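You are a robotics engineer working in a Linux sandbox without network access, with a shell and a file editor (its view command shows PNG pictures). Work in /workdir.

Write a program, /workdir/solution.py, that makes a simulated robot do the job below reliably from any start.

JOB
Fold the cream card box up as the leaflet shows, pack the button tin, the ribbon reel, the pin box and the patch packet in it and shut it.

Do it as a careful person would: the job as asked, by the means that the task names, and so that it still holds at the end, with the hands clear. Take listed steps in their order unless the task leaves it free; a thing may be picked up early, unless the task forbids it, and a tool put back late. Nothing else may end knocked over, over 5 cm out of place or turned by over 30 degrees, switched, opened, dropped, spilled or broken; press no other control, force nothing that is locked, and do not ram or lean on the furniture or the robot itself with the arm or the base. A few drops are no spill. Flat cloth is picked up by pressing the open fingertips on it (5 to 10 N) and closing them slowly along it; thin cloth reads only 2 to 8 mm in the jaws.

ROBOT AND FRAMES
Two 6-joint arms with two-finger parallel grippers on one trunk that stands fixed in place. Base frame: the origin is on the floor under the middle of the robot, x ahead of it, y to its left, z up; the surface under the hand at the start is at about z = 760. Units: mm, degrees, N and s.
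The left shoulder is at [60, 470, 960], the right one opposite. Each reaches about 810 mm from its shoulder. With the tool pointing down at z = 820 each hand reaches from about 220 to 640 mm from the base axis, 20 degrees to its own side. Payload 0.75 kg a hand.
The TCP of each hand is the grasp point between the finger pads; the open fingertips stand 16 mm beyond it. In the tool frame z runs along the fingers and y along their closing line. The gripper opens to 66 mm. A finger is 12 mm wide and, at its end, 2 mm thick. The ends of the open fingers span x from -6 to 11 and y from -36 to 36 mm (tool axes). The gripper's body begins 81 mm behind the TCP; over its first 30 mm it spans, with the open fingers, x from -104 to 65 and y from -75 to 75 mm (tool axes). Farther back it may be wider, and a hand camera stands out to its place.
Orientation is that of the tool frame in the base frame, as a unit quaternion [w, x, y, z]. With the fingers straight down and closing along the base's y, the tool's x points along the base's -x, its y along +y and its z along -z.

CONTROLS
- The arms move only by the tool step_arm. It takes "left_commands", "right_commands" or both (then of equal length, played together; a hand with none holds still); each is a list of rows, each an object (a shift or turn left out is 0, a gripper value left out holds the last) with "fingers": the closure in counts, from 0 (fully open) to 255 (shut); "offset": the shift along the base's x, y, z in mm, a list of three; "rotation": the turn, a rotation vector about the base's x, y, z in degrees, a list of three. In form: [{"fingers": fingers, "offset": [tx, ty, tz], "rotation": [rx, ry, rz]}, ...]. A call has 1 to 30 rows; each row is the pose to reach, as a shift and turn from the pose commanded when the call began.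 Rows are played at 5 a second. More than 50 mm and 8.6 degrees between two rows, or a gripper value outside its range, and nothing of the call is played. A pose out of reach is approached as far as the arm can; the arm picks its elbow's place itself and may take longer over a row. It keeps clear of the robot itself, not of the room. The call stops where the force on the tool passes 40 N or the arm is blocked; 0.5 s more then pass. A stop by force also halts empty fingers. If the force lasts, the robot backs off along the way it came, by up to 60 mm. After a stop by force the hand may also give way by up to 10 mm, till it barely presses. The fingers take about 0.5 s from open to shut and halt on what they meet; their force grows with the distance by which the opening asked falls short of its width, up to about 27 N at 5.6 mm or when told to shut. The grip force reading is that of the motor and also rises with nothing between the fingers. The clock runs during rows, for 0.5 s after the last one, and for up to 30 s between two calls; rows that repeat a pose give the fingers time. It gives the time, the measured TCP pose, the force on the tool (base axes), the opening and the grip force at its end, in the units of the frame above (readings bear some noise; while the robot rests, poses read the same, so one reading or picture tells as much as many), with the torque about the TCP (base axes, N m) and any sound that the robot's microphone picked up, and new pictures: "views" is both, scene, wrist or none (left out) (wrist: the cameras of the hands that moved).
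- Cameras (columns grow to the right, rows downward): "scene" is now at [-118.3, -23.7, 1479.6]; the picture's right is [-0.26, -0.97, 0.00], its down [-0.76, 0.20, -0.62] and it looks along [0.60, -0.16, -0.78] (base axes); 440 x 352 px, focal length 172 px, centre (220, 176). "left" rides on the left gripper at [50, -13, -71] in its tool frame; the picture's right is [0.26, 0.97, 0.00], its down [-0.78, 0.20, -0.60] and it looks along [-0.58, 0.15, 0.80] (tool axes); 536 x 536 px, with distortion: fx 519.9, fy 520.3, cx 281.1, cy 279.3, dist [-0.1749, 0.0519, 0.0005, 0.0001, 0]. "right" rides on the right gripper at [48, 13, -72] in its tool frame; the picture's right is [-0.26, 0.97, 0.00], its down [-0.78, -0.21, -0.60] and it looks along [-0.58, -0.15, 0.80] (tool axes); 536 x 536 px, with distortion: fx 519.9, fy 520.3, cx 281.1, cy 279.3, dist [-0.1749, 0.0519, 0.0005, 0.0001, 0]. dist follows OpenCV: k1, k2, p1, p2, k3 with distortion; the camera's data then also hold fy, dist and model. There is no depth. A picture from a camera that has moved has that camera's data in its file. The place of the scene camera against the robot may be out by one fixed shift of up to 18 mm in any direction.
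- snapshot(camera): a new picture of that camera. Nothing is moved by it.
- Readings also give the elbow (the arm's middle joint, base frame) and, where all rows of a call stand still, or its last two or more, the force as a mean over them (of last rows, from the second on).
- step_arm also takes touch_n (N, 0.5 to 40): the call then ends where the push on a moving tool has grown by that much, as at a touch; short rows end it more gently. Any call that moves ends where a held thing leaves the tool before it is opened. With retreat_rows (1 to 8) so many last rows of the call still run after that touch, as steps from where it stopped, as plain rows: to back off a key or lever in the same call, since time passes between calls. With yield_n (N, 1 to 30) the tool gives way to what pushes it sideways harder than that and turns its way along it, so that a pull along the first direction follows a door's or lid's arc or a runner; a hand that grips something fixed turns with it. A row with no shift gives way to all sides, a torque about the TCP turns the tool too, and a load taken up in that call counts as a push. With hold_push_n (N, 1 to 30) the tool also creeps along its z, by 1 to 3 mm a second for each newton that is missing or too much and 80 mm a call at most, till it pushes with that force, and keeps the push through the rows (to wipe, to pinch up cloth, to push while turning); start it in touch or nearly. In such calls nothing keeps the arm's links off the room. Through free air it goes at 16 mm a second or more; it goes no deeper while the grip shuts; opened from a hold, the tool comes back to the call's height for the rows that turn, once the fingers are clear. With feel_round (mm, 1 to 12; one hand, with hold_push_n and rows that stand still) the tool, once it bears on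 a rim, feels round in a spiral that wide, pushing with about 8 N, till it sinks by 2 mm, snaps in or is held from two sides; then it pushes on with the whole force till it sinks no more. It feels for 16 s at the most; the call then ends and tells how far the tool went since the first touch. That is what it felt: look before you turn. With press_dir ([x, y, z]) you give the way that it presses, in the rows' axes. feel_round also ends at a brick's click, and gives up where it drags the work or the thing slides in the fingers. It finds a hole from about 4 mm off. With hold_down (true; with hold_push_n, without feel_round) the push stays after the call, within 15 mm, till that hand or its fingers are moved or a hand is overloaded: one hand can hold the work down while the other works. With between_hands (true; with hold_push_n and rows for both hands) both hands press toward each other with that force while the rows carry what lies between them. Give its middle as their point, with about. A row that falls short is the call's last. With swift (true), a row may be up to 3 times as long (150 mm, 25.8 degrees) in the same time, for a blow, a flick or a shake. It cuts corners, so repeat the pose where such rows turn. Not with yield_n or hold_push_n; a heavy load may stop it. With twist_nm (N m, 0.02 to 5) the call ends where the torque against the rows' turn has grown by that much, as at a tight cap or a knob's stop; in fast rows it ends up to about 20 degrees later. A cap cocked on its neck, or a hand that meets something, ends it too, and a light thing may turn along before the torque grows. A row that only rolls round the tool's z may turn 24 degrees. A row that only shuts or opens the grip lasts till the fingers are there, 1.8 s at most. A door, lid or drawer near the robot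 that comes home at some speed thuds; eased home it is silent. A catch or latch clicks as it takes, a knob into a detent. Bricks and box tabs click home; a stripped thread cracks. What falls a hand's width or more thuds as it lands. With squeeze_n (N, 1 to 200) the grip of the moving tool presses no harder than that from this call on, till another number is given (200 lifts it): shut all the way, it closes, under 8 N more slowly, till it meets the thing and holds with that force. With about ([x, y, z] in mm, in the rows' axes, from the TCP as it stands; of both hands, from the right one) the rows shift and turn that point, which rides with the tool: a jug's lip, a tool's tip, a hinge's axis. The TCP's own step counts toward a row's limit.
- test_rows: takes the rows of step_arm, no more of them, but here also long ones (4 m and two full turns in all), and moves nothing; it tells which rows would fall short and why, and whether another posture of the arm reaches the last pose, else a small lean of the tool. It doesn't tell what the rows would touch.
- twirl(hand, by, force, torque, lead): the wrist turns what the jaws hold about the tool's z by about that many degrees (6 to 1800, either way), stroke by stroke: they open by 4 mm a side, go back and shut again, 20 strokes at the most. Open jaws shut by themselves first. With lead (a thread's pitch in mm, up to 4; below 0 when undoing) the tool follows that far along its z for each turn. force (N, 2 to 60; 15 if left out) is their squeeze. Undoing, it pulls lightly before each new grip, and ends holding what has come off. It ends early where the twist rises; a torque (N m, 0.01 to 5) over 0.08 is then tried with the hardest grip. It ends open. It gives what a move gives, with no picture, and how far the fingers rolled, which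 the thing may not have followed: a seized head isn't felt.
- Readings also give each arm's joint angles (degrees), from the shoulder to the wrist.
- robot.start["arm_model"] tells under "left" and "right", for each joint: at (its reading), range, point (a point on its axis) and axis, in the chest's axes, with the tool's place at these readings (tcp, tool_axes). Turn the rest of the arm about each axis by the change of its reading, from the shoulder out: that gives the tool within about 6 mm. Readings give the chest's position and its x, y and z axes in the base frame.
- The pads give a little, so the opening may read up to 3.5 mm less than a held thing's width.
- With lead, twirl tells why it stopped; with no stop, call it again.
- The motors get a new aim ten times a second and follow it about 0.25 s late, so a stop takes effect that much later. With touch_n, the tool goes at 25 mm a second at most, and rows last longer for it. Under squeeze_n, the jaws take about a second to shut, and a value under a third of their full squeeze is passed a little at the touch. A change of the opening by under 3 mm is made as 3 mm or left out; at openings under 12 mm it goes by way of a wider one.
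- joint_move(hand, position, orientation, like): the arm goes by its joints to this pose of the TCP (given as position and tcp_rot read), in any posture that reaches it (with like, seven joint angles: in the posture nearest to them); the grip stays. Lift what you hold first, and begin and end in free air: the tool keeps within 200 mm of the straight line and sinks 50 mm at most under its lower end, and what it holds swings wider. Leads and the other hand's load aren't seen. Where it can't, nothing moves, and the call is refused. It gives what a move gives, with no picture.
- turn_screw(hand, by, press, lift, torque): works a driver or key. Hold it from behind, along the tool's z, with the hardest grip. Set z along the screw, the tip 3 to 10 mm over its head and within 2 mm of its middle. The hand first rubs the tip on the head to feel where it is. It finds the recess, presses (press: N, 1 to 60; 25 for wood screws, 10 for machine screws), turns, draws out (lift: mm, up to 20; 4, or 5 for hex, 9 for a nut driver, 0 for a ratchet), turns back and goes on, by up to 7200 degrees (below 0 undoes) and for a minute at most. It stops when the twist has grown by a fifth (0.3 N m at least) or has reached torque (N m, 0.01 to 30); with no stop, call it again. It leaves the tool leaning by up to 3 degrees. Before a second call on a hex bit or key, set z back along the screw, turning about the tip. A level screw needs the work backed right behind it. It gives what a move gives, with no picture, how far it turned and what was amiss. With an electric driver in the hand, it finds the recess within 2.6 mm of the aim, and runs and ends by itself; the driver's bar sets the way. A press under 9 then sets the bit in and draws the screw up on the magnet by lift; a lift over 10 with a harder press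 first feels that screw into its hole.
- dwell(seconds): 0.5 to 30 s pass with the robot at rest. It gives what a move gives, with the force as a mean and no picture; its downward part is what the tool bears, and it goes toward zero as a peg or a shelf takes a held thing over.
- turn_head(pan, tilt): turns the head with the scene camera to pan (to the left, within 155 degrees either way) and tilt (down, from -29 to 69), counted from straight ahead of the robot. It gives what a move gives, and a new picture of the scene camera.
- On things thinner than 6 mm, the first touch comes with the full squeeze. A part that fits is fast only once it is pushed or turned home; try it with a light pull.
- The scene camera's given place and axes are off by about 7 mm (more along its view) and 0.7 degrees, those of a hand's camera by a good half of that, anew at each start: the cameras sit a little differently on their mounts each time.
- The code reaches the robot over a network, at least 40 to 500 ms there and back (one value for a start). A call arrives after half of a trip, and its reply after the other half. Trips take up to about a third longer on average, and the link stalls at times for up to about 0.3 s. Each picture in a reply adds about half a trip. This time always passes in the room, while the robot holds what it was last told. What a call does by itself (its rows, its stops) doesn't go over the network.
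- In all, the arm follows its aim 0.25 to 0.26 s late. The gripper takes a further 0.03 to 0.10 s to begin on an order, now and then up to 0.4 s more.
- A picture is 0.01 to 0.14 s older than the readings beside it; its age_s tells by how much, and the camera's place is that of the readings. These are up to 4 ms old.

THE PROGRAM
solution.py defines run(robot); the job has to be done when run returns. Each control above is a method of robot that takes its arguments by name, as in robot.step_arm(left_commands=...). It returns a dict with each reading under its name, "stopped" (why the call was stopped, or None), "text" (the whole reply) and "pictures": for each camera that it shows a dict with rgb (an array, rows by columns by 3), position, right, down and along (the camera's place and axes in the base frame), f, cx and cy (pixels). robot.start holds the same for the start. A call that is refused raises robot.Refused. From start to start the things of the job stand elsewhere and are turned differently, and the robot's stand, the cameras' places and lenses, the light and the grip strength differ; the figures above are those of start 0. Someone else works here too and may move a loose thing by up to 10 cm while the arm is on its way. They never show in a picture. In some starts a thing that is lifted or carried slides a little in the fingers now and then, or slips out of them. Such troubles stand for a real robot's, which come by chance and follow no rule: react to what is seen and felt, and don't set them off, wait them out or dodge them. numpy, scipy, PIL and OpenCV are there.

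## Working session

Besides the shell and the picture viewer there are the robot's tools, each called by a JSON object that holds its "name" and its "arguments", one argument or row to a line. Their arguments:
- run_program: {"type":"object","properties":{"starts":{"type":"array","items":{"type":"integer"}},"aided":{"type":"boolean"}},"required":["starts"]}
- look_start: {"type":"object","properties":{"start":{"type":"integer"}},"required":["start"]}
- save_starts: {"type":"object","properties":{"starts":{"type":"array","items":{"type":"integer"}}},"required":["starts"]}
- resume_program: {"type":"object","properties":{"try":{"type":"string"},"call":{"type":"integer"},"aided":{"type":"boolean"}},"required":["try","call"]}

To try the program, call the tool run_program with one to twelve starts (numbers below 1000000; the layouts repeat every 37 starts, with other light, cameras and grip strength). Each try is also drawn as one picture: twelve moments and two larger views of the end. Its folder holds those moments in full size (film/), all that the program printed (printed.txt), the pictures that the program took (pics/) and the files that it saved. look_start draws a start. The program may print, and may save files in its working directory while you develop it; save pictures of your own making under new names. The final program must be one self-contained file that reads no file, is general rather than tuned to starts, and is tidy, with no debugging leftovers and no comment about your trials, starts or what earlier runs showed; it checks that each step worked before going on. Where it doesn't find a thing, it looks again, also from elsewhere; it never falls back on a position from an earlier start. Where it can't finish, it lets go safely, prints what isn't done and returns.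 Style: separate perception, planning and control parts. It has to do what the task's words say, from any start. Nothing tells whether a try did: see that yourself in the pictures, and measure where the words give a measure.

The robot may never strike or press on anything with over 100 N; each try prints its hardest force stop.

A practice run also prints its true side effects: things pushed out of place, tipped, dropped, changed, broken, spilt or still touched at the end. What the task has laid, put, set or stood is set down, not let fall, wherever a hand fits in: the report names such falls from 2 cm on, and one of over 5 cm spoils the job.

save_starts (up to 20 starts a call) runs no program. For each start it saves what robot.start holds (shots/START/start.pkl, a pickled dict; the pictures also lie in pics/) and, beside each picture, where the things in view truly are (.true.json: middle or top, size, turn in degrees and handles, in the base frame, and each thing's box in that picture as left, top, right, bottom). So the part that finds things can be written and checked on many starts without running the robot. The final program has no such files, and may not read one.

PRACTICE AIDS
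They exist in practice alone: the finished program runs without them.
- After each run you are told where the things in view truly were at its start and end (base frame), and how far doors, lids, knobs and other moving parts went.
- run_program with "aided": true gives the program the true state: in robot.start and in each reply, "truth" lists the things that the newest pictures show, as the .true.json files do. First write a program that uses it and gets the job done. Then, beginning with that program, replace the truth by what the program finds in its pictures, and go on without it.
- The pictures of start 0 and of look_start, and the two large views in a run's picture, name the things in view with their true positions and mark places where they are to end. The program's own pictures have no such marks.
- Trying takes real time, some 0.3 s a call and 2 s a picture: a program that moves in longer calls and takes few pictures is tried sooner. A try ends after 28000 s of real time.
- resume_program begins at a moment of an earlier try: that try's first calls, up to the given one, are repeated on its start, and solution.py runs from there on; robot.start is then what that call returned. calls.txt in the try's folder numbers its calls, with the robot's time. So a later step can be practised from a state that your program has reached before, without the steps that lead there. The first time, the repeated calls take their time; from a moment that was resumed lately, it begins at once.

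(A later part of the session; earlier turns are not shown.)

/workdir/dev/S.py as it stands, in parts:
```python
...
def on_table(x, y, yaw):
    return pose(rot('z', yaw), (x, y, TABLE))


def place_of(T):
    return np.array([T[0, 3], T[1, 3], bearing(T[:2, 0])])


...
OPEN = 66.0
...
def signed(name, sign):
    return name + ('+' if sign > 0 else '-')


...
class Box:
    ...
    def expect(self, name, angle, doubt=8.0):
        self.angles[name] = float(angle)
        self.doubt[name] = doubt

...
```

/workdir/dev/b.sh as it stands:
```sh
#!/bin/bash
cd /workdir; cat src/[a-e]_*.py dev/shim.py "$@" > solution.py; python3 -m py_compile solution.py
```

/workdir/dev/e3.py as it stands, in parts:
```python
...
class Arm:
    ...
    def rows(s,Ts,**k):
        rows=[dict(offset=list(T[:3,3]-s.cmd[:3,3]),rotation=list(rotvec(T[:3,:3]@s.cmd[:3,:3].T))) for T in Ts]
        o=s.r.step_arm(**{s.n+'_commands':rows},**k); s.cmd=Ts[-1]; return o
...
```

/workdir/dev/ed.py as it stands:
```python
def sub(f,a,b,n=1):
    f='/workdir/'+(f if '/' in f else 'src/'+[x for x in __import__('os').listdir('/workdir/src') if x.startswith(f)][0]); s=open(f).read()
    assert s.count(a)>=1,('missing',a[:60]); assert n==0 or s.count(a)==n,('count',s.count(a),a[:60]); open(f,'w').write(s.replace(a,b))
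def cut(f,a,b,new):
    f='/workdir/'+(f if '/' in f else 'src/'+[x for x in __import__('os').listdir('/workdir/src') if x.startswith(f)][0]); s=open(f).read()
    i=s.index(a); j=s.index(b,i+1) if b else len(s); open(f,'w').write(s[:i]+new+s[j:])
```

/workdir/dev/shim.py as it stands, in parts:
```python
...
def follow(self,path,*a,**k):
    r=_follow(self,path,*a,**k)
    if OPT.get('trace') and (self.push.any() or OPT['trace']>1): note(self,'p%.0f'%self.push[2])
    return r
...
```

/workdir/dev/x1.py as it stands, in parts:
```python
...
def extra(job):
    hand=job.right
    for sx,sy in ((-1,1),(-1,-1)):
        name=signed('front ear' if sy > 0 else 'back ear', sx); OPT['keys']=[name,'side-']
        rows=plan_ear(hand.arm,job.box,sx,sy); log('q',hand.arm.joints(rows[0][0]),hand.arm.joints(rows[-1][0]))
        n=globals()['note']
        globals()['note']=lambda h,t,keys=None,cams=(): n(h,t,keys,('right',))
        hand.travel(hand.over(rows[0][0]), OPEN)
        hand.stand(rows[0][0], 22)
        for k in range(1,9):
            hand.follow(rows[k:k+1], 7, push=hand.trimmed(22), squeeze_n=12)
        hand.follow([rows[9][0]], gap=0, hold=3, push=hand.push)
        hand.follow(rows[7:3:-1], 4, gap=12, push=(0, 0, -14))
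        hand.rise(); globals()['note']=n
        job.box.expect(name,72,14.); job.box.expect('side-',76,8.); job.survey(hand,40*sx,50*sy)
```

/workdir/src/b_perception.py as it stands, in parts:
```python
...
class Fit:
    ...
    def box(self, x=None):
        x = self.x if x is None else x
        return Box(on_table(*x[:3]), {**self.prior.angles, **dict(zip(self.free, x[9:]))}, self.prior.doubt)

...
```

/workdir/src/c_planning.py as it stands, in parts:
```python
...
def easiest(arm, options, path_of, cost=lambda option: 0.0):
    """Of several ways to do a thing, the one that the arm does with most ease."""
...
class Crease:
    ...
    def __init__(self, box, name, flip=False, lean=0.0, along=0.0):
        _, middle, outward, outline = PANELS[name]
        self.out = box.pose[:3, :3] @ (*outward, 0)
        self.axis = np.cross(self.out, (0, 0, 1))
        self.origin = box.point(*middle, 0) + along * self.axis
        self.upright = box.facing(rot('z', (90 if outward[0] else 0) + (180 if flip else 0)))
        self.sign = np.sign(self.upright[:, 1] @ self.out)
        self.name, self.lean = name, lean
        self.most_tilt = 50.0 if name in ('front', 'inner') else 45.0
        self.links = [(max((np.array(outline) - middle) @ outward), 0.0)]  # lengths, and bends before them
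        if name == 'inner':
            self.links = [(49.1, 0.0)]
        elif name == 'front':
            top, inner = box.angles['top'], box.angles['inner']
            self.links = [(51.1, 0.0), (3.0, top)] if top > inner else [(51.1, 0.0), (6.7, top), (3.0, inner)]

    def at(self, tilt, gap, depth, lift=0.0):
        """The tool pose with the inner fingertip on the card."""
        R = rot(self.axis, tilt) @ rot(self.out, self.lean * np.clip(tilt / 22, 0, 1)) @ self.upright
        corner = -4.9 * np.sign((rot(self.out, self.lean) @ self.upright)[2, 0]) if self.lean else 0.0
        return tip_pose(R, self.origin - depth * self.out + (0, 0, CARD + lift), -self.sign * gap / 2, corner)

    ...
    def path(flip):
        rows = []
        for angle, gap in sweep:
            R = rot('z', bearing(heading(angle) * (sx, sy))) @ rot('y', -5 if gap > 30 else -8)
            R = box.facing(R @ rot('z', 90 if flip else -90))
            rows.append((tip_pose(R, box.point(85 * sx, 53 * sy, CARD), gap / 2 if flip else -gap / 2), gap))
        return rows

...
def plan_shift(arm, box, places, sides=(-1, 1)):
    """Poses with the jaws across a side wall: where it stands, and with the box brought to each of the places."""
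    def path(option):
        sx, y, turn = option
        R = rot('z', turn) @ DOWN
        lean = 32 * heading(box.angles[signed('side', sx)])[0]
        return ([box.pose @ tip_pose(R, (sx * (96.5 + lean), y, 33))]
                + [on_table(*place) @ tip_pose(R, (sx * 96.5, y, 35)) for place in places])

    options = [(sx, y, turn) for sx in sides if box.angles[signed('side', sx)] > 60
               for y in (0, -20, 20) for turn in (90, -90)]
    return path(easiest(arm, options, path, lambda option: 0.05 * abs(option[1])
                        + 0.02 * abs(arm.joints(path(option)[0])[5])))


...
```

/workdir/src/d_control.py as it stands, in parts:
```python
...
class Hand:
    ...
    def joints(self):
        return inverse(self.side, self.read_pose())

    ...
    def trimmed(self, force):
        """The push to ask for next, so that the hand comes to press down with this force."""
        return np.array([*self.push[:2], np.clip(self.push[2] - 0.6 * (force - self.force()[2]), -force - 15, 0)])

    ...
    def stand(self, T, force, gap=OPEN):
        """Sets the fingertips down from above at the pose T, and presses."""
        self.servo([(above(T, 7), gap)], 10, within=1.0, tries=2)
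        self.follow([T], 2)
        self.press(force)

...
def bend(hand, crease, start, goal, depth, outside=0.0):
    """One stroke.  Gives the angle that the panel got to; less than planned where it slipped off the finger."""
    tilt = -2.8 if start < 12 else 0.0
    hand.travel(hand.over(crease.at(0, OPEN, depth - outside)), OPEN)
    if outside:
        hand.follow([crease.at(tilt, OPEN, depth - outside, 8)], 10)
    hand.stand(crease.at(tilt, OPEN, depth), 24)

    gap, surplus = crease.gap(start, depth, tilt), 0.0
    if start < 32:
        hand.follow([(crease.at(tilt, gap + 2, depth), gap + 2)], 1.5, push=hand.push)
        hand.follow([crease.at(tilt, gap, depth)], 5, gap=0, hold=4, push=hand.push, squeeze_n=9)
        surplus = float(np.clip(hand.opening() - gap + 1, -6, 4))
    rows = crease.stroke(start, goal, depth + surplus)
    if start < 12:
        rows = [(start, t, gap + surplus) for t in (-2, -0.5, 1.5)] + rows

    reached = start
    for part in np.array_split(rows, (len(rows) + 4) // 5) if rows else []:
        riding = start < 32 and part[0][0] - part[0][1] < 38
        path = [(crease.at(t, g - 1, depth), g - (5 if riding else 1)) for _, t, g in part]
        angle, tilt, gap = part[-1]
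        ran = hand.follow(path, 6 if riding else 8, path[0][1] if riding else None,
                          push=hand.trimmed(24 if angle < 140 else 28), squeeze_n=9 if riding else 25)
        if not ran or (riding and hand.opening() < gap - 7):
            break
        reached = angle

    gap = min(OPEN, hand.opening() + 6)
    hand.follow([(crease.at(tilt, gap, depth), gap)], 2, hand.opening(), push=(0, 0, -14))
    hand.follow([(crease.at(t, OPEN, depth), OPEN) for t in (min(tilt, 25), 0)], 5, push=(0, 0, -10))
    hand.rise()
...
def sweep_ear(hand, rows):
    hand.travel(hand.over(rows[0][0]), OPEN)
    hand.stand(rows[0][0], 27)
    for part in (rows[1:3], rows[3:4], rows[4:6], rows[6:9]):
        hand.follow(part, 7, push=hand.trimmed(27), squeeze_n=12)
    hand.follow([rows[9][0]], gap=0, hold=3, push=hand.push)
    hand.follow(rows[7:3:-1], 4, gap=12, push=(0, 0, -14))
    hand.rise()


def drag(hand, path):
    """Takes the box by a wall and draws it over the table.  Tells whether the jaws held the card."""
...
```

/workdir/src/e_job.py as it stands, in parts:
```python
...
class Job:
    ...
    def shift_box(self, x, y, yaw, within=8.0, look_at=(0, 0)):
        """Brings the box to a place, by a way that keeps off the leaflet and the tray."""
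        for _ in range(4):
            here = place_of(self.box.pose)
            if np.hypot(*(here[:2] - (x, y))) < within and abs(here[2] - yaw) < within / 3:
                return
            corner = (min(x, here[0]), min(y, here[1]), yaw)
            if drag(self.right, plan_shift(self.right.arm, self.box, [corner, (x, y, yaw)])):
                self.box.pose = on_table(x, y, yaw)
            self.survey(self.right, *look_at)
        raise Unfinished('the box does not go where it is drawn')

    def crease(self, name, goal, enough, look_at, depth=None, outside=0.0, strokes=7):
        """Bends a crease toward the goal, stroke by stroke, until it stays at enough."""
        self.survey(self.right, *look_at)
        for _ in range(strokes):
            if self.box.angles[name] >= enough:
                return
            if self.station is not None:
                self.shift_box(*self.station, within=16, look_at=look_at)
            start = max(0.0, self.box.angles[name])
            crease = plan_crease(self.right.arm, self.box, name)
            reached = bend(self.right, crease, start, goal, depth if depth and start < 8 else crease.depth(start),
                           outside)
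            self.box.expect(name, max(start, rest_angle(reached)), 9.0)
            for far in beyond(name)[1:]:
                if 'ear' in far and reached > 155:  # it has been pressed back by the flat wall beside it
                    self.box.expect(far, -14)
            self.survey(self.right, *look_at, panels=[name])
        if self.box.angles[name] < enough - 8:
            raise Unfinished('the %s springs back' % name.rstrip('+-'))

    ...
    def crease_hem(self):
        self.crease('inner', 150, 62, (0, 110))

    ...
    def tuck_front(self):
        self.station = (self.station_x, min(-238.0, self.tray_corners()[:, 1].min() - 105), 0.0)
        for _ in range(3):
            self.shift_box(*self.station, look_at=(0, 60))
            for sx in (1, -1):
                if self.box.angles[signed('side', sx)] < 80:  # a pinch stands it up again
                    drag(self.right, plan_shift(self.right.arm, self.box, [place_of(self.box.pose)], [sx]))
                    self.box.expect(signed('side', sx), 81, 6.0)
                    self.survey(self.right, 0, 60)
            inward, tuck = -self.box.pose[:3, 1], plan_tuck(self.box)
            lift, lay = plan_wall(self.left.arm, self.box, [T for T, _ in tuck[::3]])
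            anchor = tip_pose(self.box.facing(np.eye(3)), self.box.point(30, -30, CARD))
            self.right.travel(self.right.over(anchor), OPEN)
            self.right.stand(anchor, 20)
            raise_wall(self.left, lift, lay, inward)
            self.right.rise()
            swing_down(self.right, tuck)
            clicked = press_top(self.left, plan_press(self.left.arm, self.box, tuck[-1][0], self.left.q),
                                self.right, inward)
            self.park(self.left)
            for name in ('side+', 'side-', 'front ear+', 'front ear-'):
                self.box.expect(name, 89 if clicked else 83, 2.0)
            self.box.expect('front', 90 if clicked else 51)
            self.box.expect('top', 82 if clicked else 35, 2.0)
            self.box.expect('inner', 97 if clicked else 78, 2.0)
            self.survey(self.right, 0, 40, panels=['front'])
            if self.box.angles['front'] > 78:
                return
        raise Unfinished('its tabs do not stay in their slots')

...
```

```bash
cd /workdir/dev; cat > p1.py <<'E'
from ed import *
sub('e','''                if 'ear' in far and reached > 155:  # it has been pressed back by the flat wall beside it
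                    self.box.expect(far, -14)''','''                if 'ear' in far and reached > 125:  # the flat wall beside it may have pressed it back
                    self.box.expect(far, -18 if reached > 155 else self.box.angles[far], 12.0)''')
sub('e','''            if drag(self.right, plan_shift(self.right.arm, self.box, [corner, (x, y, yaw)])):
                self.box.pose = on_table(x, y, yaw)
''','''            side, path = plan_shift(self.right.arm, self.box, [corner, (x, y, yaw)])
            if drag(self.right, path):
                self.box.pose = on_table(x, y, yaw)
                self.box.expect(side, max(84.0, self.box.angles[side]), 4.0)
''')
sub('e','''[place_of(self.box.pose)], [sx]))
                    self.box.expect(signed('side', sx), 81, 6.0)''','''[place_of(self.box.pose)], [sx])[1])
                    self.box.expect(signed('side', sx), 84, 6.0)''')
sub('c','''    return path(easiest(arm, options, path, lambda option: 0.05 * abs(option[1])
                        + 0.02 * abs(arm.joints(path(option)[0])[5])))''','''    best = easiest(arm, options, path, lambda option: 0.05 * abs(option[1]) + 0.02 * abs(arm.joints(path(option)[0])[5]))
    return signed('side', best[0]), path(best)''')
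sub('c','''"""Poses with the jaws across a side wall: where it stands, and with the box brought to each of the places."""''','''"""A side wall, and poses with the jaws across it: where it stands, and with the box at each of the places."""''')
cut('c',"            top, inner = box.angles['top']","\n    def at(","""            self.links = [(51.1, 0.0), (6.7, box.angles['top']), (3.0, box.angles['inner'])]
""")
sub('e',"self.crease('inner', 150, 62, (0, 110))","self.crease('inner', 165, 82, (0, 110))")
sub('d',"    hand.stand(crease.at(tilt, OPEN, depth), 24)","    hand.stand(crease.at(tilt, OPEN, depth), force)")
sub('d',"    tilt = -2.8 if start < 12 else 0.0\n","    tilt, force = -2.8 if start < 12 else 0.0, 24 if depth < 16 else 20\n")
sub('d',"(len(rows) + 4) // 5","(len(rows) + 3) // 4")
sub('d',"hand.trimmed(24 if angle < 140 else 28)","hand.trimmed(force if angle < 140 else force + 4)")
sub('d','''    hand.stand(rows[0][0], 27)
    for part in (rows[1:3], rows[3:4], rows[4:6], rows[6:9]):
        hand.follow(part, 7, push=hand.trimmed(27), squeeze_n=12)
    hand.follow([rows[9][0]], gap=0, hold=3, push=hand.push)
    hand.follow(rows[7:3:-1], 4, gap=12, push=(0, 0, -14))
''','''    hand.stand(rows[0][0], 23)
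    if all(hand.follow([row], 7, push=hand.trimmed(23), squeeze_n=12) for row in rows[1:9]):
        hand.follow([rows[9][0]], gap=0, hold=3, push=hand.push)
        hand.follow(rows[7:3:-1], 4, gap=12, push=(0, 0, -14))
''')
sub('d','''        hand.follow(rows[7:3:-1], 4, gap=12, push=(0, 0, -14))
''','''        hand.follow(rows[7:3:-1], 4, gap=12, push=(0, 0, -14))
    hand.follow([], gap=62.0, hold=2)
''')
E
python3 p1.py; ./b.sh
```

```text
(no output)
```

{"name": "run_program", "arguments": {
  "starts": [3,7,30,9,33,5],
  "aided": true
}}

```text
start 3: the program ran to its end; ended at 1141 s after 590 calls; force stops 1, the hardest at 40 N; side effects: none; picture: runs/074_start3/film.png
truly, at the start (base frame, mm): cream card box middle [382.0, -309.0, 761.0], turned -178.0 degrees; button tin middle [350.0, 54.0, 774.0], turned 126.0 degrees; cream card box inside top [382.0, -310.0, 763.0], turned -178.0 degrees; ribbon reel middle [370.0, 174.0, 774.0], turned 126.0 degrees; pin box middle [300.0, 124.0, 773.0], turned 126.0 degrees; patch packet middle [420.0, 104.0, 774.0], turned 126.0 degrees; cream card box front wall middle [377.0, -191.0, 761.0], turned to -0.0 degrees (shut 90.0, open 0.0); cream card box wall top middle [375.0, -163.0, 761.0], turned to -0.0 degrees (shut 90.0, open 0.0); cream card box inner wall middle [374.0, -134.0, 761.0], turned to 0.0 degrees (shut 90.0, open 0.0); cream card box right front ear middle [255.0, -196.0, 761.0], turned to 0.0 degrees (shut 90.0, open 0.0); cream card box left front ear middle [499.0, -186.0, 761.0], turned to -0.0 degrees (shut 90.0, open 0.0); cream card box right side middle [260.0, -314.0, 761.0], turned to 0.0 degrees (shut 90.0, open 0.0); wooden tray middle [360.0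, 114.0, 766.0], turned 126.0 degrees; cream card box left side middle [504.0, -303.0, 761.0], turned to -0.0 degrees (shut 90.0, open 0.0); cream card box back wall middle [387.0, -426.0, 761.0], turned to -0.0 degrees (shut 90.0, open 0.0); cream card box right back ear middle [265.0, -430.0, 761.0], turned to 0.0 degrees (shut 90.0, open 0.0)
truly, at the end (base frame, mm): cream card box middle [387.0, -233.0, 762.0], turned 178.0 degrees; button tin middle [350.0, 54.0, 774.0], turned 126.0 degrees; cream card box inside top [387.0, -235.0, 763.0], turned 178.0 degrees; ribbon reel middle [370.0, 174.0, 774.0], turned 126.0 degrees; pin box middle [300.0, 124.0, 773.0], turned 126.0 degrees; patch packet middle [420.0, 104.0, 774.0], turned 126.0 degrees; cream card box wall top middle [390.0, -145.0, 813.0], turned to 82.7 degrees (shut 90.0, open 0.0); cream card box left back ear middle [453.0, -330.0, 788.0], turned to 77.3 degrees (shut 90.0, open 0.0); cream card box right back ear middle [314.0, -325.0, 788.0], turned to 77.4 degrees (shut 90.0, open 0.0); cream card box left side middle [484.0, -237.0, 787.0], turned to 88.9 degrees (shut 90.0, open 0.0); cream card box right side middle [290.0, -230.0, 787.0], turned to 88.9 degrees (shut 90.0, open 0.0); cream card box inner wall middle [390.0, -149.0, 788.0], turned to 96.4 degrees (shut 90.0, open 0.0); blue shorts middle [319.0, 391.0, 791.0], its own corners (two of the hem, then the upper outer ends) [[270.0, 407.0, 761.0], [312.0, 291.0, 761.0], [353.0, 340.0, 761.0], [350.0, 385.0, 761.0]], the middle of its top edge [412.0, 421.0, 765.0], 26% lying open; cream card box front wall middle [390.0, -142.0, 787.0], turned to 89.5 degrees (shut 90.0, open 0.0); cream card box back wall middle [383.0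, -351.0, 762.0], turned to -0.1 degrees (shut 90.0, open 0.0); cream card box left front ear middle [458.0, -147.0, 788.0], turned to 89.6 degrees (shut 90.0, open 0.0)
truly, parts that move: cream card box front wall turns from 90 (shut) to 0 (open) degrees: -0 at the start, -0.7 to 92.9 on the way, 89.5 at the end; cream card box wall top turns from 90 (shut) to 0 (open) degrees: -0 at the start, -0 to 84.1 on the way, 82.7 at the end; cream card box inner wall turns from 90 (shut) to 0 (open) degrees: 0 at the start, 0 to 154.8 on the way, 96.4 at the end; cream card box right front ear turns from 90 (shut) to 0 (open) degrees: 0 at the start, -28.7 to 148.7 on the way, 89.6 at the end; cream card box left front ear turns from 90 (shut) to 0 (open) degrees: -0 at the start, -8.6 to 142 on the way, 89.6 at the end; cream card box right side turns from 90 (shut) to 0 (open) degrees: 0 at the start, 0 to 147.8 on the way, 88.9 at the end; cream card box left side turns from 90 (shut) to 0 (open) degrees: -0 at the start, -0 to 139.2 on the way, 88.9 at the end; cream card box back wall turns from 90 (shut) to 0 (open) degrees: -0 at the start, -2 to 0.1 on the way, -0.1 at the end
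FAIL the box is not seen as it should be

start 7: the program ran to its end; ended at 1447 s after 831 calls; force stops 2, the hardest at 41 N; side effects: thread was pushed out of place; picture: runs/074_start7/film.png
truly, at the start (base frame, mm): cream card box middle [445.0, -350.0, 762.0], turned 180.0 degrees; button tin middle [412.0, 126.0, 774.0], turned -17.0 degrees; cream card box inside top [445.0, -352.0, 763.0], turned 180.0 degrees; ribbon reel middle [470.0, 18.0, 774.0], turned -17.0 degrees; pin box middle [495.0, 101.0, 773.0], turned -17.0 degrees; patch packet middle [387.0, 43.0, 774.0], turned -17.0 degrees; wooden tray middle [441.0, 72.0, 766.0], turned -17.0 degrees; cream card box right front ear middle [323.0, -233.0, 761.0], turned to 0.0 degrees (shut 90.0, open 0.0); cream card box front wall middle [445.0, -233.0, 761.0], turned to 0.0 degrees (shut 90.0, open 0.0); cream card box wall top middle [445.0, -204.0, 761.0], turned to -0.0 degrees (shut 90.0, open 0.0); cream card box inner wall middle [445.0, -176.0, 761.0], turned to -0.0 degrees (shut 90.0, open 0.0); cream card box right side middle [323.0, -350.0, 762.0], turned to 0.0 degrees (shut 90.0, open 0.0); cream card box left front ear middle [567.0, -233.0, 762.0], turned to 0.0 degrees (shut 90.0, open 0.0); cream card box right back ear middle [323.0, -467.0, 762.0], turned to -0.0 degrees (shut 90.0, open 0.0); cream card box left side middle [567.0, -350.0, 762.0], turned to 0.0 degrees (shut 90.0, open 0.0); blue shorts middle [369.0, 341.0, 791.0], its own corners (two of the hem, then the upper outer ends) [[320.0, 357.0, 761.0], [362.0, 241.0, 761.0], [403.0, 290.0, 761.0], [400.0, 335.0, 761.0]], the middle of its top edge [462.0, 371.0, 765.0], 26% lying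 open
truly, at the end (base frame, mm): cream card box middle [404.0, -235.0, 762.0], turned 179.0 degrees; button tin middle [412.0, 126.0, 774.0], turned -17.0 degrees; cream card box inside top [404.0, -237.0, 763.0], turned 179.0 degrees; ribbon reel middle [470.0, 18.0, 774.0], turned -17.0 degrees; pin box middle [495.0, 101.0, 773.0], turned -17.0 degrees; patch packet middle [387.0, 43.0, 774.0], turned -17.0 degrees; cream card box right front ear middle [336.0, -137.0, 789.0], turned to 72.7 degrees (shut 90.0, open 0.0); cream card box inner wall middle [407.0, -84.0, 799.0], turned to 69.2 degrees (shut 90.0, open 0.0); cream card box wall top middle [407.0, -90.0, 774.0], turned to 0.7 degrees (shut 90.0, open 0.0); cream card box front wall middle [407.0, -119.0, 767.0], turned to 12.7 degrees (shut 90.0, open 0.0); cream card box right side middle [306.0, -233.0, 787.0], turned to 85.0 degrees (shut 90.0, open 0.0); blue shorts middle [369.0, 341.0, 791.0], its own corners (two of the hem, then the upper outer ends) [[320.0, 357.0, 761.0], [362.0, 241.0, 761.0], [403.0, 290.0, 761.0], [400.0, 335.0, 761.0]], the middle of its top edge [462.0, 371.0, 765.0], 26% lying open; cream card box left front ear middle [488.0, -129.0, 791.0], turned to 48.4 degrees (shut 90.0, open 0.0); wooden tray middle [441.0, 72.0, 766.0], turned -17.0 degrees; cream card box right back ear middle [331.0, -329.0, 789.0], turned to 76.5 degrees (shut 90.0, open 0.0); cream card box left side middle [507.0, -237.0, 786.0], turned to 76.7 degrees (shut 90.0, open 0.0)
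truly, parts that move: cream card box right front ear turns from 90 (shut) to 0 (open) degrees: 0 at the start, -36.6 to 148.7 on the way, 72.7 at the end; cream card box front wall turns from 90 (shut) to 0 (open) degrees: 0 at the start, -0.1 to 93.9 on the way, 12.7 at the end; cream card box wall top turns from 90 (shut) to 0 (open) degrees: -0 at the start, -15.1 to 23.4 on the way, 0.7 at the end; cream card box inner wall turns from 90 (shut) to 0 (open) degrees: -0 at the start, -0 to 139.3 on the way, 69.2 at the end; cream card box right side turns from 90 (shut) to 0 (open) degrees: 0 at the start, 0 to 149.4 on the way, 85 at the end; cream card box left front ear turns from 90 (shut) to 0 (open) degrees: 0 at the start, -50.9 to 144.5 on the way, 48.4 at the end; cream card box right back ear turns from 90 (shut) to 0 (open) degrees: -0 at the start, -36.6 to 142.1 on the way, 76.5 at the end; cream card box left side turns from 90 (shut) to 0 (open) degrees: 0 at the start, 0 to 153.9 on the way, 76.7 at the end
FAIL its tabs do not stay in their slots

start 30: the program ran to its end; ended at 414 s after 202 calls; force stops 0; side effects: none; picture: runs/074_start30/film.png
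truly, at the start (base frame, mm): cream card box middle [459.0, -405.0, 761.0], turned 173.0 degrees; button tin middle [427.0, -22.0, 774.0], turned 103.0 degrees; cream card box inside top [459.0, -407.0, 763.0], turned 173.0 degrees; ribbon reel middle [492.0, 81.0, 774.0], turned 103.0 degrees; pin box middle [408.0, 62.0, 773.0], turned 103.0 degrees; patch packet middle [511.0, -2.0, 774.0], turned 103.0 degrees; wooden tray middle [459.0, 30.0, 766.0], turned 103.0 degrees; cream card box right front ear middle [352.0, -274.0, 761.0], turned to -0.0 degrees (shut 90.0, open 0.0); cream card box front wall middle [473.0, -288.0, 761.0], turned to -0.0 degrees (shut 90.0, open 0.0); cream card box right side middle [338.0, -390.0, 761.0], turned to 0.0 degrees (shut 90.0, open 0.0); cream card box wall top middle [476.0, -260.0, 761.0], turned to -0.0 degrees (shut 90.0, open 0.0); cream card box inner wall middle [480.0, -232.0, 761.0], turned to -0.0 degrees (shut 90.0, open 0.0); blue shorts middle [419.0, 291.0, 791.0], its own corners (two of the hem, then the upper outer ends) [[370.0, 307.0, 761.0], [412.0, 192.0, 761.0], [453.0, 240.0, 761.0], [450.0, 285.0, 761.0]], the middle of its top edge [512.0, 321.0, 765.0], 26% lying open; cream card box right back ear middle [324.0, -506.0, 761.0], turned to 0.0 degrees (shut 90.0, open 0.0); cream card box left front ear middle [594.0, -303.0, 761.0], turned to -0.0 degrees (shut 90.0, open 0.0); cream card box back wall middle [445.0, -521.0, 761.0], turned to -0.0 degrees (shut 90.0, open 0.0)
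truly, at the end (base frame, mm): cream card box middle [338.0, -315.0, 762.0], turned -176.0 degrees; button tin middle [427.0, -22.0, 774.0], turned 103.0 degrees; cream card box inside top [338.0, -316.0, 763.0], turned -176.0 degrees; ribbon reel middle [492.0, 81.0, 774.0], turned 103.0 degrees; pin box middle [408.0, 62.0, 773.0], turned 103.0 degrees; patch packet middle [511.0, -2.0, 774.0], turned 103.0 degrees; cream card box back wall middle [346.0, -432.0, 762.0], turned to 0.0 degrees (shut 90.0, open 0.0); cream card box left back ear middle [461.0, -424.0, 778.0], turned to -0.3 degrees (shut 90.0, open 0.0); cream card box right back ear middle [232.0, -436.0, 783.0], turned to -22.2 degrees (shut 90.0, open 0.0); cream card box right side middle [235.0, -321.0, 786.0], turned to 75.3 degrees (shut 90.0, open 0.0); cream card box left side middle [454.0, -307.0, 778.0], turned to 40.2 degrees (shut 90.0, open 0.0); cream card box lid middle [353.0, -543.0, 762.0], turned to -0.0 degrees (shut 90.0, open 0.0); cream card box left lid wing middle [465.0, -539.0, 762.0], turned to 0.2 degrees (shut 90.0, open 0.0); blue shorts middle [419.0, 291.0, 791.0], its own corners (two of the hem, then the upper outer ends) [[370.0, 307.0, 761.0], [412.0, 192.0, 761.0], [453.0, 240.0, 761.0], [450.0, 285.0, 761.0]], the middle of its top edge [512.0, 321.0, 765.0], 26% lying open; cream card box front wall middle [330.0, -198.0, 762.0], turned to -0.0 degrees (shut 90.0, open 0.0); cream card box right lid wing middle [241.0, -554.0, 762.0], turned to 0.1 degrees (shut 90.0, open 0.0)
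truly, parts that move: cream card box right front ear turns from 90 (shut) to 0 (open) degrees: -0 at the start, -45.5 to -0 on the way, -22 at the end; cream card box front wall turns from 90 (shut) to 0 (open) degrees: -0 at the start, -0 to 0.1 on the way, -0 at the end; cream card box right side turns from 90 (shut) to 0 (open) degrees: 0 at the start, 0 to 151.8 on the way, 75.3 at the end; cream card box wall top turns from 90 (shut) to 0 (open) degrees: -0 at the start, -0 to -0 on the way, 0 at the end; cream card box inner wall turns from 90 (shut) to 0 (open) degrees: -0 at the start, -0 to -0 on the way, 0 at the end; cream card box right back ear turns from 90 (shut) to 0 (open) degrees: 0 at the start, -45.4 to 0 on the way, -22.2 at the end; cream card box left front ear turns from 90 (shut) to 0 (open) degrees: -0 at the start, -0.4 to 0.1 on the way, -0.4 at the end; cream card box back wall turns from 90 (shut) to 0 (open) degrees: -0 at the start, -0.3 to 0.1 on the way, 0 at the end
FAIL the box does not go where it is drawn

start 9: the program ran to its end; ended at 988 s after 533 calls; force stops 0; side effects: none; picture: runs/074_start9/film.png
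truly, at the start (base frame, mm): cream card box middle [495.0, -400.0, 761.0], turned 180.0 degrees; button tin middle [394.0, -34.0, 774.0], turned 101.0 degrees; cream card box inside top [495.0, -402.0, 763.0], turned 180.0 degrees; ribbon reel middle [462.0, 67.0, 774.0], turned 101.0 degrees; pin box middle [378.0, 50.0, 773.0], turned 101.0 degrees; patch packet middle [479.0, -18.0, 774.0], turned 101.0 degrees; wooden tray middle [428.0, 16.0, 766.0], turned 101.0 degrees; cream card box right side middle [373.0, -400.0, 761.0], turned to 0.0 degrees (shut 90.0, open 0.0); cream card box inner wall middle [495.0, -226.0, 761.0], turned to 0.0 degrees (shut 90.0, open 0.0); cream card box right back ear middle [373.0, -517.0, 761.0], turned to 0.0 degrees (shut 90.0, open 0.0); cream card box right front ear middle [373.0, -283.0, 761.0], turned to -0.0 degrees (shut 90.0, open 0.0); cream card box wall top middle [495.0, -254.0, 761.0], turned to 0.0 degrees (shut 90.0, open 0.0); cream card box back wall middle [495.0, -518.0, 761.0], turned to -0.0 degrees (shut 90.0, open 0.0); blue shorts middle [419.0, 291.0, 791.0], its own corners (two of the hem, then the upper outer ends) [[370.0, 307.0, 761.0], [412.0, 191.0, 761.0], [453.0, 240.0, 761.0], [450.0, 285.0, 761.0]], the middle of its top edge [512.0, 321.0, 765.0], 26% lying open; cream card box front wall middle [495.0, -283.0, 761.0], turned to -0.0 degrees (shut 90.0, open 0.0); cream card box right lid wing middle [383.0, -633.0, 761.0], turned to 0.0 degrees (shut 90.0, open 0.0)
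truly, at the end (base frame, mm): cream card box middle [409.0, -240.0, 762.0], turned 180.0 degrees; button tin middle [394.0, -34.0, 774.0], turned 101.0 degrees; cream card box inside top [409.0, -242.0, 763.0], turned 180.0 degrees; ribbon reel middle [462.0, 67.0, 774.0], turned 101.0 degrees; pin box middle [378.0, 50.0, 773.0], turned 101.0 degrees; patch packet middle [479.0, -18.0, 774.0], turned 101.0 degrees; cream card box wall top middle [409.0, -152.0, 813.0], turned to 87.7 degrees (shut 90.0, open 0.0); cream card box left front ear middle [477.0, -152.0, 787.0], turned to 89.6 degrees (shut 90.0, open 0.0); cream card box inner wall middle [409.0, -155.0, 788.0], turned to 91.5 degrees (shut 90.0, open 0.0); cream card box front wall middle [409.0, -148.0, 787.0], turned to 89.4 degrees (shut 90.0, open 0.0); cream card box left side middle [505.0, -241.0, 787.0], turned to 89.1 degrees (shut 90.0, open 0.0); cream card box right front ear middle [342.0, -151.0, 787.0], turned to 89.6 degrees (shut 90.0, open 0.0); blue shorts middle [419.0, 291.0, 791.0], its own corners (two of the hem, then the upper outer ends) [[370.0, 307.0, 761.0], [412.0, 191.0, 761.0], [453.0, 240.0, 761.0], [450.0, 285.0, 761.0]], the middle of its top edge [512.0, 321.0, 765.0], 26% lying open; cream card box left back ear middle [477.0, -334.0, 787.0], turned to 79.4 degrees (shut 90.0, open 0.0); cream card box right side middle [312.0, -239.0, 787.0], turned to 89.1 degrees (shut 90.0, open 0.0); wooden tray middle [428.0, 16.0, 766.0], turned 101.0 degrees
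truly, parts that move: cream card box right side turns from 90 (shut) to 0 (open) degrees: 0 at the start, 0 to 150.3 on the way, 89.1 at the end; cream card box inner wall turns from 90 (shut) to 0 (open) degrees: 0 at the start, 0 to 154.6 on the way, 91.5 at the end; cream card box right back ear turns from 90 (shut) to 0 (open) degrees: 0 at the start, -33.4 to 124.3 on the way, 70.7 at the end; cream card box right front ear turns from 90 (shut) to 0 (open) degrees: -0 at the start, -33.1 to 149 on the way, 89.6 at the end; cream card box wall top turns from 90 (shut) to 0 (open) degrees: 0 at the start, 0 to 89 on the way, 87.7 at the end; cream card box back wall turns from 90 (shut) to 0 (open) degrees: -0 at the start, -0.3 to 0.2 on the way, -0 at the end; cream card box front wall turns from 90 (shut) to 0 (open) degrees: -0 at the start, -0.8 to 90.8 on the way, 89.4 at the end; cream card box right lid wing turns from 90 (shut) to 0 (open) degrees: 0 at the start, 0 to 0 on the way, 0 at the end

start 33: the program ran to its end; ended at 1128 s after 562 calls; force stops 2, the hardest at 40 N; side effects: none; picture: runs/074_start33/film.png
truly, at the start (base frame, mm): cream card box middle [445.0, -350.0, 761.0], turned 180.0 degrees; button tin middle [471.0, 16.0, 774.0], turned -154.0 degrees; cream card box inside top [445.0, -352.0, 763.0], turned 180.0 degrees; ribbon reel middle [357.0, 56.0, 774.0], turned -154.0 degrees; pin box middle [394.0, -21.0, 773.0], turned -154.0 degrees; patch packet middle [434.0, 94.0, 774.0], turned -154.0 degrees; cream card box right side middle [323.0, -350.0, 761.0], turned to 0.0 degrees (shut 90.0, open 0.0); cream card box right front ear middle [323.0, -233.0, 761.0], turned to -0.0 degrees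 (shut 90.0, open 0.0); cream card box front wall middle [445.0, -233.0, 761.0], turned to -0.0 degrees (shut 90.0, open 0.0); cream card box wall top middle [445.0, -204.0, 761.0], turned to 0.0 degrees (shut 90.0, open 0.0); cream card box inner wall middle [445.0, -176.0, 761.0], turned to 0.0 degrees (shut 90.0, open 0.0); cream card box right back ear middle [323.0, -467.0, 761.0], turned to 0.0 degrees (shut 90.0, open 0.0); cream card box back wall middle [445.0, -468.0, 761.0], turned to -0.0 degrees (shut 90.0, open 0.0); wooden tray middle [414.0, 36.0, 766.0], turned -154.0 degrees; cream card box left side middle [567.0, -350.0, 761.0], turned to -0.0 degrees (shut 90.0, open 0.0); cream card box left front ear middle [567.0, -233.0, 761.0], turned to -0.0 degrees (shut 90.0, open 0.0)
truly, at the end (base frame, mm): cream card box middle [391.0, -239.0, 762.0], turned 178.0 degrees; button tin middle [471.0, 16.0, 774.0], turned -154.0 degrees; cream card box inside top [391.0, -241.0, 763.0], turned 178.0 degrees; ribbon reel middle [357.0, 56.0, 774.0], turned -154.0 degrees; pin box middle [394.0, -21.0, 773.0], turned -154.0 degrees; patch packet middle [434.0, 94.0, 774.0], turned -154.0 degrees; cream card box right side middle [294.0, -235.0, 787.0], turned to 88.9 degrees (shut 90.0, open 0.0); cream card box wall top middle [394.0, -150.0, 813.0], turned to 83.3 degrees (shut 90.0, open 0.0); cream card box right front ear middle [327.0, -148.0, 788.0], turned to 89.6 degrees (shut 90.0, open 0.0); cream card box right back ear middle [318.0, -333.0, 788.0], turned to 73.3 degrees (shut 90.0, open 0.0); cream card box inner wall middle [394.0, -154.0, 788.0], turned to 95.8 degrees (shut 90.0, open 0.0); blue shorts middle [369.0, 341.0, 791.0],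 its own corners (two of the hem, then the upper outer ends) [[320.0, 357.0, 761.0], [362.0, 241.0, 761.0], [403.0, 290.0, 761.0], [400.0, 335.0, 761.0]], the middle of its top edge [462.0, 371.0, 765.0], 26% lying open; cream card box front wall middle [394.0, -147.0, 787.0], turned to 89.5 degrees (shut 90.0, open 0.0); cream card box left front ear middle [462.0, -153.0, 788.0], turned to 89.6 degrees (shut 90.0, open 0.0); cream card box left back ear middle [456.0, -333.0, 788.0], turned to 83.9 degrees (shut 90.0, open 0.0); cream card box left side middle [488.0, -243.0, 787.0], turned to 88.9 degrees (shut 90.0, open 0.0)
truly, parts that move: cream card box right side turns from 90 (shut) to 0 (open) degrees: 0 at the start, 0 to 147.4 on the way, 88.9 at the end; cream card box right front ear turns from 90 (shut) to 0 (open) degrees: -0 at the start, -25.9 to 148.3 on the way, 89.6 at the end; cream card box front wall turns from 90 (shut) to 0 (open) degrees: -0 at the start, -0.1 to 92.3 on the way, 89.5 at the end; cream card box wall top turns from 90 (shut) to 0 (open) degrees: 0 at the start, 0 to 84.7 on the way, 83.3 at the end; cream card box inner wall turns from 90 (shut) to 0 (open) degrees: 0 at the start, 0 to 154.4 on the way, 95.8 at the end; cream card box right back ear turns from 90 (shut) to 0 (open) degrees: 0 at the start, -26.2 to 125 on the way, 73.3 at the end; cream card box back wall turns from 90 (shut) to 0 (open) degrees: -0 at the start, -0.7 to 0.1 on the way, -0.2 at the end; cream card box left side turns from 90 (shut) to 0 (open) degrees: -0 at the start, -0 to 137.4 on the way, 88.9 at the end
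FAIL the box is not seen as it should be

start 5: the program ran to its end; ended at 1613 s after 840 calls; force stops 3, the hardest at 44 N; side effects: none; picture: runs/074_start5/film.png
truly, at the start (base frame, mm): cream card box middle [445.0, -250.0, 761.0], turned 180.0 degrees; button tin middle [423.0, 169.0, 774.0], turned -93.0 degrees; cream card box inside top [445.0, -252.0, 763.0], turned 180.0 degrees; ribbon reel middle [333.0, 87.0, 774.0], turned -93.0 degrees; pin box middle [419.0, 83.0, 773.0], turned -93.0 degrees; patch packet middle [337.0, 173.0, 774.0], turned -93.0 degrees; wooden tray middle [378.0, 128.0, 766.0], turned -93.0 degrees; cream card box right side middle [323.0, -250.0, 761.0], turned to 0.0 degrees (shut 90.0, open 0.0); cream card box right front ear middle [323.0, -133.0, 761.0], turned to -0.0 degrees (shut 90.0, open 0.0); cream card box front wall middle [445.0, -133.0, 761.0], turned to -0.0 degrees (shut 90.0, open 0.0); cream card box wall top middle [445.0, -104.0, 761.0], turned to 0.0 degrees (shut 90.0, open 0.0); cream card box inner wall middle [445.0, -76.0, 761.0], turned to 0.0 degrees (shut 90.0, open 0.0); cream card box right back ear middle [323.0, -367.0, 761.0], turned to 0.0 degrees (shut 90.0, open 0.0); cream card box back wall middle [445.0, -368.0, 761.0], turned to -0.0 degrees (shut 90.0, open 0.0); cream card box left side middle [567.0, -250.0, 761.0], turned to -0.0 degrees (shut 90.0, open 0.0); cream card box left front ear middle [567.0, -133.0, 761.0], turned to -0.0 degrees (shut 90.0, open 0.0)
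truly, at the end (base frame, mm): cream card box middle [401.0, -304.0, 762.0], turned -178.0 degrees; button tin middle [423.0, 169.0, 774.0], turned -93.0 degrees; cream card box inside top [401.0, -306.0, 763.0], turned -178.0 degrees; ribbon reel middle [333.0, 87.0, 774.0], turned -93.0 degrees; pin box middle [419.0, 83.0, 773.0], turned -93.0 degrees; patch packet middle [337.0, 173.0, 774.0], turned -93.0 degrees; cream card box inner wall middle [397.0, -157.0, 797.0], turned to 79.5 degrees (shut 90.0, open 0.0); cream card box left front ear middle [487.0, -193.0, 794.0], turned to 46.0 degrees (shut 90.0, open 0.0); cream card box wall top middle [397.0, -159.0, 771.0], turned to 1.4 degrees (shut 90.0, open 0.0); cream card box front wall middle [398.0, -188.0, 766.0], turned to 10.5 degrees (shut 90.0, open 0.0); cream card box right front ear middle [327.0, -214.0, 791.0], turned to 80.8 degrees (shut 90.0, open 0.0); cream card box left side middle [509.0, -301.0, 784.0], turned to 63.1 degrees (shut 90.0, open 0.0); blue shorts middle [369.0, 441.0, 791.0], its own corners (two of the hem, then the upper outer ends) [[320.0, 457.0, 761.0], [362.0, 341.0, 761.0], [403.0, 390.0, 761.0], [400.0, 435.0, 761.0]], the middle of its top edge [462.0, 471.0, 765.0], 26% lying open; cream card box right side middle [301.0, -307.0, 787.0], turned to 80.7 degrees (shut 90.0, open 0.0); wooden tray middle [378.0, 128.0, 766.0], turned -93.0 degrees; cream card box left back ear middle [487.0, -395.0, 797.0], turned to 80.5 degrees (shut 90.0, open 0.0)
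truly, parts that move: cream card box right side turns from 90 (shut) to 0 (open) degrees: 0 at the start, 0 to 150.4 on the way, 80.7 at the end; cream card box right front ear turns from 90 (shut) to 0 (open) degrees: -0 at the start, -38.4 to 148.6 on the way, 80.8 at the end; cream card box front wall turns from 90 (shut) to 0 (open) degrees: -0 at the start, -0.1 to 74.3 on the way, 10.5 at the end; cream card box wall top turns from 90 (shut) to 0 (open) degrees: 0 at the start, -0.8 to 16.2 on the way, 1.4 at the end; cream card box inner wall turns from 90 (shut) to 0 (open) degrees: 0 at the start, 0 to 149.4 on the way, 79.5 at the end; cream card box right back ear turns from 90 (shut) to 0 (open) degrees: 0 at the start, -38.3 to 122.6 on the way, 72.3 at the end; cream card box back wall turns from 90 (shut) to 0 (open) degrees: -0 at the start, -2.9 to 1.1 on the way, -0.1 at the end; cream card box left side turns from 90 (shut) to 0 (open) degrees: -0 at the start, -0 to 142.2 on the way, 63.1 at the end
FAIL its tabs do not stay in their slots
```

```bash
cd /workdir; for d in runs/074*; do echo $d; grep "CK\|FAIL\|STOP\|SOUND\|SHORT" $d/log.txt | grep -v find_work | cut -c1-200; done
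```

```text
runs/074_start3
CK fold_sides 444.1 fe-=-16 fe+=-1 s-=81 s+=77 be-=-16 be+=-1
CK fold_ears 606.1 fe-=81 fe+=77 s-=69 s+=64 be-=78 be+=78
  STOP row 1 (right hand):  at 40 N (the readings are from after the stop); the commanded pose is now the measured one
CK crease_hem 818.2 top=4 inner=88 fe-=81 fe+=77 s-=82 s+=64 be-=78 be+=77
CK crease_front 900.5 front=35 top=4 inner=84 fe-=81 fe+=77 s-=80 s+=64 be-=78 be+=77
  SOUND heard: click, click
FAIL Unfinished('the box is not seen as it should be') [('tuck_front', 1517), ('survey', 1575), ('survey', 1382)]
runs/074_start30
FAIL Unfinished('the box does not go where it is drawn') [('fold_sides', 1469), ('crease', 1449), ('shift_box', 1440)]
runs/074_start33
  STOP row 2 (right hand):  at 40 N (the readings are from after the stop); the commanded pose is now the measured one
  STOP row 6 (right hand):  at 40 N (the readings are from after the stop); the commanded pose is now the measured one
CK fold_sides 447.4 s-=84 fe-=-10 be-=-10 s+=75 fe+=-1 be+=-1
CK fold_ears 605.7 s-=74 fe-=82 be-=74 s+=62 fe+=78 be+=84
CK crease_hem 813.0 s-=85 fe-=82 top=7 inner=89 be-=74 s+=62 fe+=78 be+=84
CK crease_front 896.3 s-=82 fe-=82 front=34 top=7 inner=85 be-=73 s+=63 fe+=79 be+=84
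  SOUND heard: click, click
FAIL Unfinished('the box is not seen as it should be') [('tuck_front', 1517), ('survey', 1575), ('survey', 1382)]
runs/074_start5
  STOP row 3 (right hand):  at 40 N (the readings are from after the stop); the commanded pose is now the measured one
CK fold_sides 523.7 s-=83 fe-=-25 be-=-25 s+=78 fe+=-2 be+=-2
  STOP row 1 (right hand):  at 40 N (the readings are from after the stop); the commanded pose is now the measured one
CK fold_ears 704.7 s-=73 fe-=81 be-=74 s+=65 fe+=76 be+=81
CK crease_hem 894.5 s-=84 fe-=81 top=4 inner=81 be-=73 s+=65 fe+=76 be+=81
CK crease_front 982.6 s-=81 fe-=81 front=33 top=4 inner=80 be-=73 s+=65 fe+=76 be+=81
  STOP row 3 (left hand):   at 44 N (the readings are from after the stop); the commanded pose is now the measured one
FAIL Unfinished('its tabs do not stay in their slots') [('tuck_front', 1520)]
runs/074_start7
  STOP row 2 (right hand):  at 40 N (the readings are from after the stop); the commanded pose is now the measured one
CK fold_sides 453.6 fe-=-14 s-=84 fe+=-29 be-=-14 s+=84 be+=-29
CK fold_ears 616.6 fe-=82 s-=70 fe+=77 be-=78 s+=67 be+=79
CK crease_hem 722.1 fe-=82 top=10 inner=72 s-=70 fe+=77 be-=78 s+=67 be+=79
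CK crease_front 846.6 fe-=82 front=45 top=10 inner=64 s-=81 fe+=77 be-=77 s+=71 be+=79
  STOP row 2 (right hand):  at 41 N (the readings are from after the stop); the commanded pose is now the measured one
FAIL Unfinished('its tabs do not stay in their slots') [('tuck_front', 1520)]
runs/074_start9
CK fold_sides 402.6 s-=83 be-=-12 fe-=-12 fe+=-16 s+=85 be+=-16
CK fold_ears 551.9 s-=74 be-=71 fe-=81 fe+=77 s+=68 be+=80
CK crease_hem 704.6 s-=84 inner=85 be-=71 fe-=82 top=5 fe+=77 s+=68 be+=80
CK crease_front 795.2 s-=81 inner=84 be-=71 fe-=82 top=5 front=32 fe+=78 s+=68 be+=80
  SOUND heard: click, click
CK tuck_front 987.8 s-=89 inner=92 be-=71 fe-=90 top=88 front=89 fe+=90 s+=89 be+=79
```

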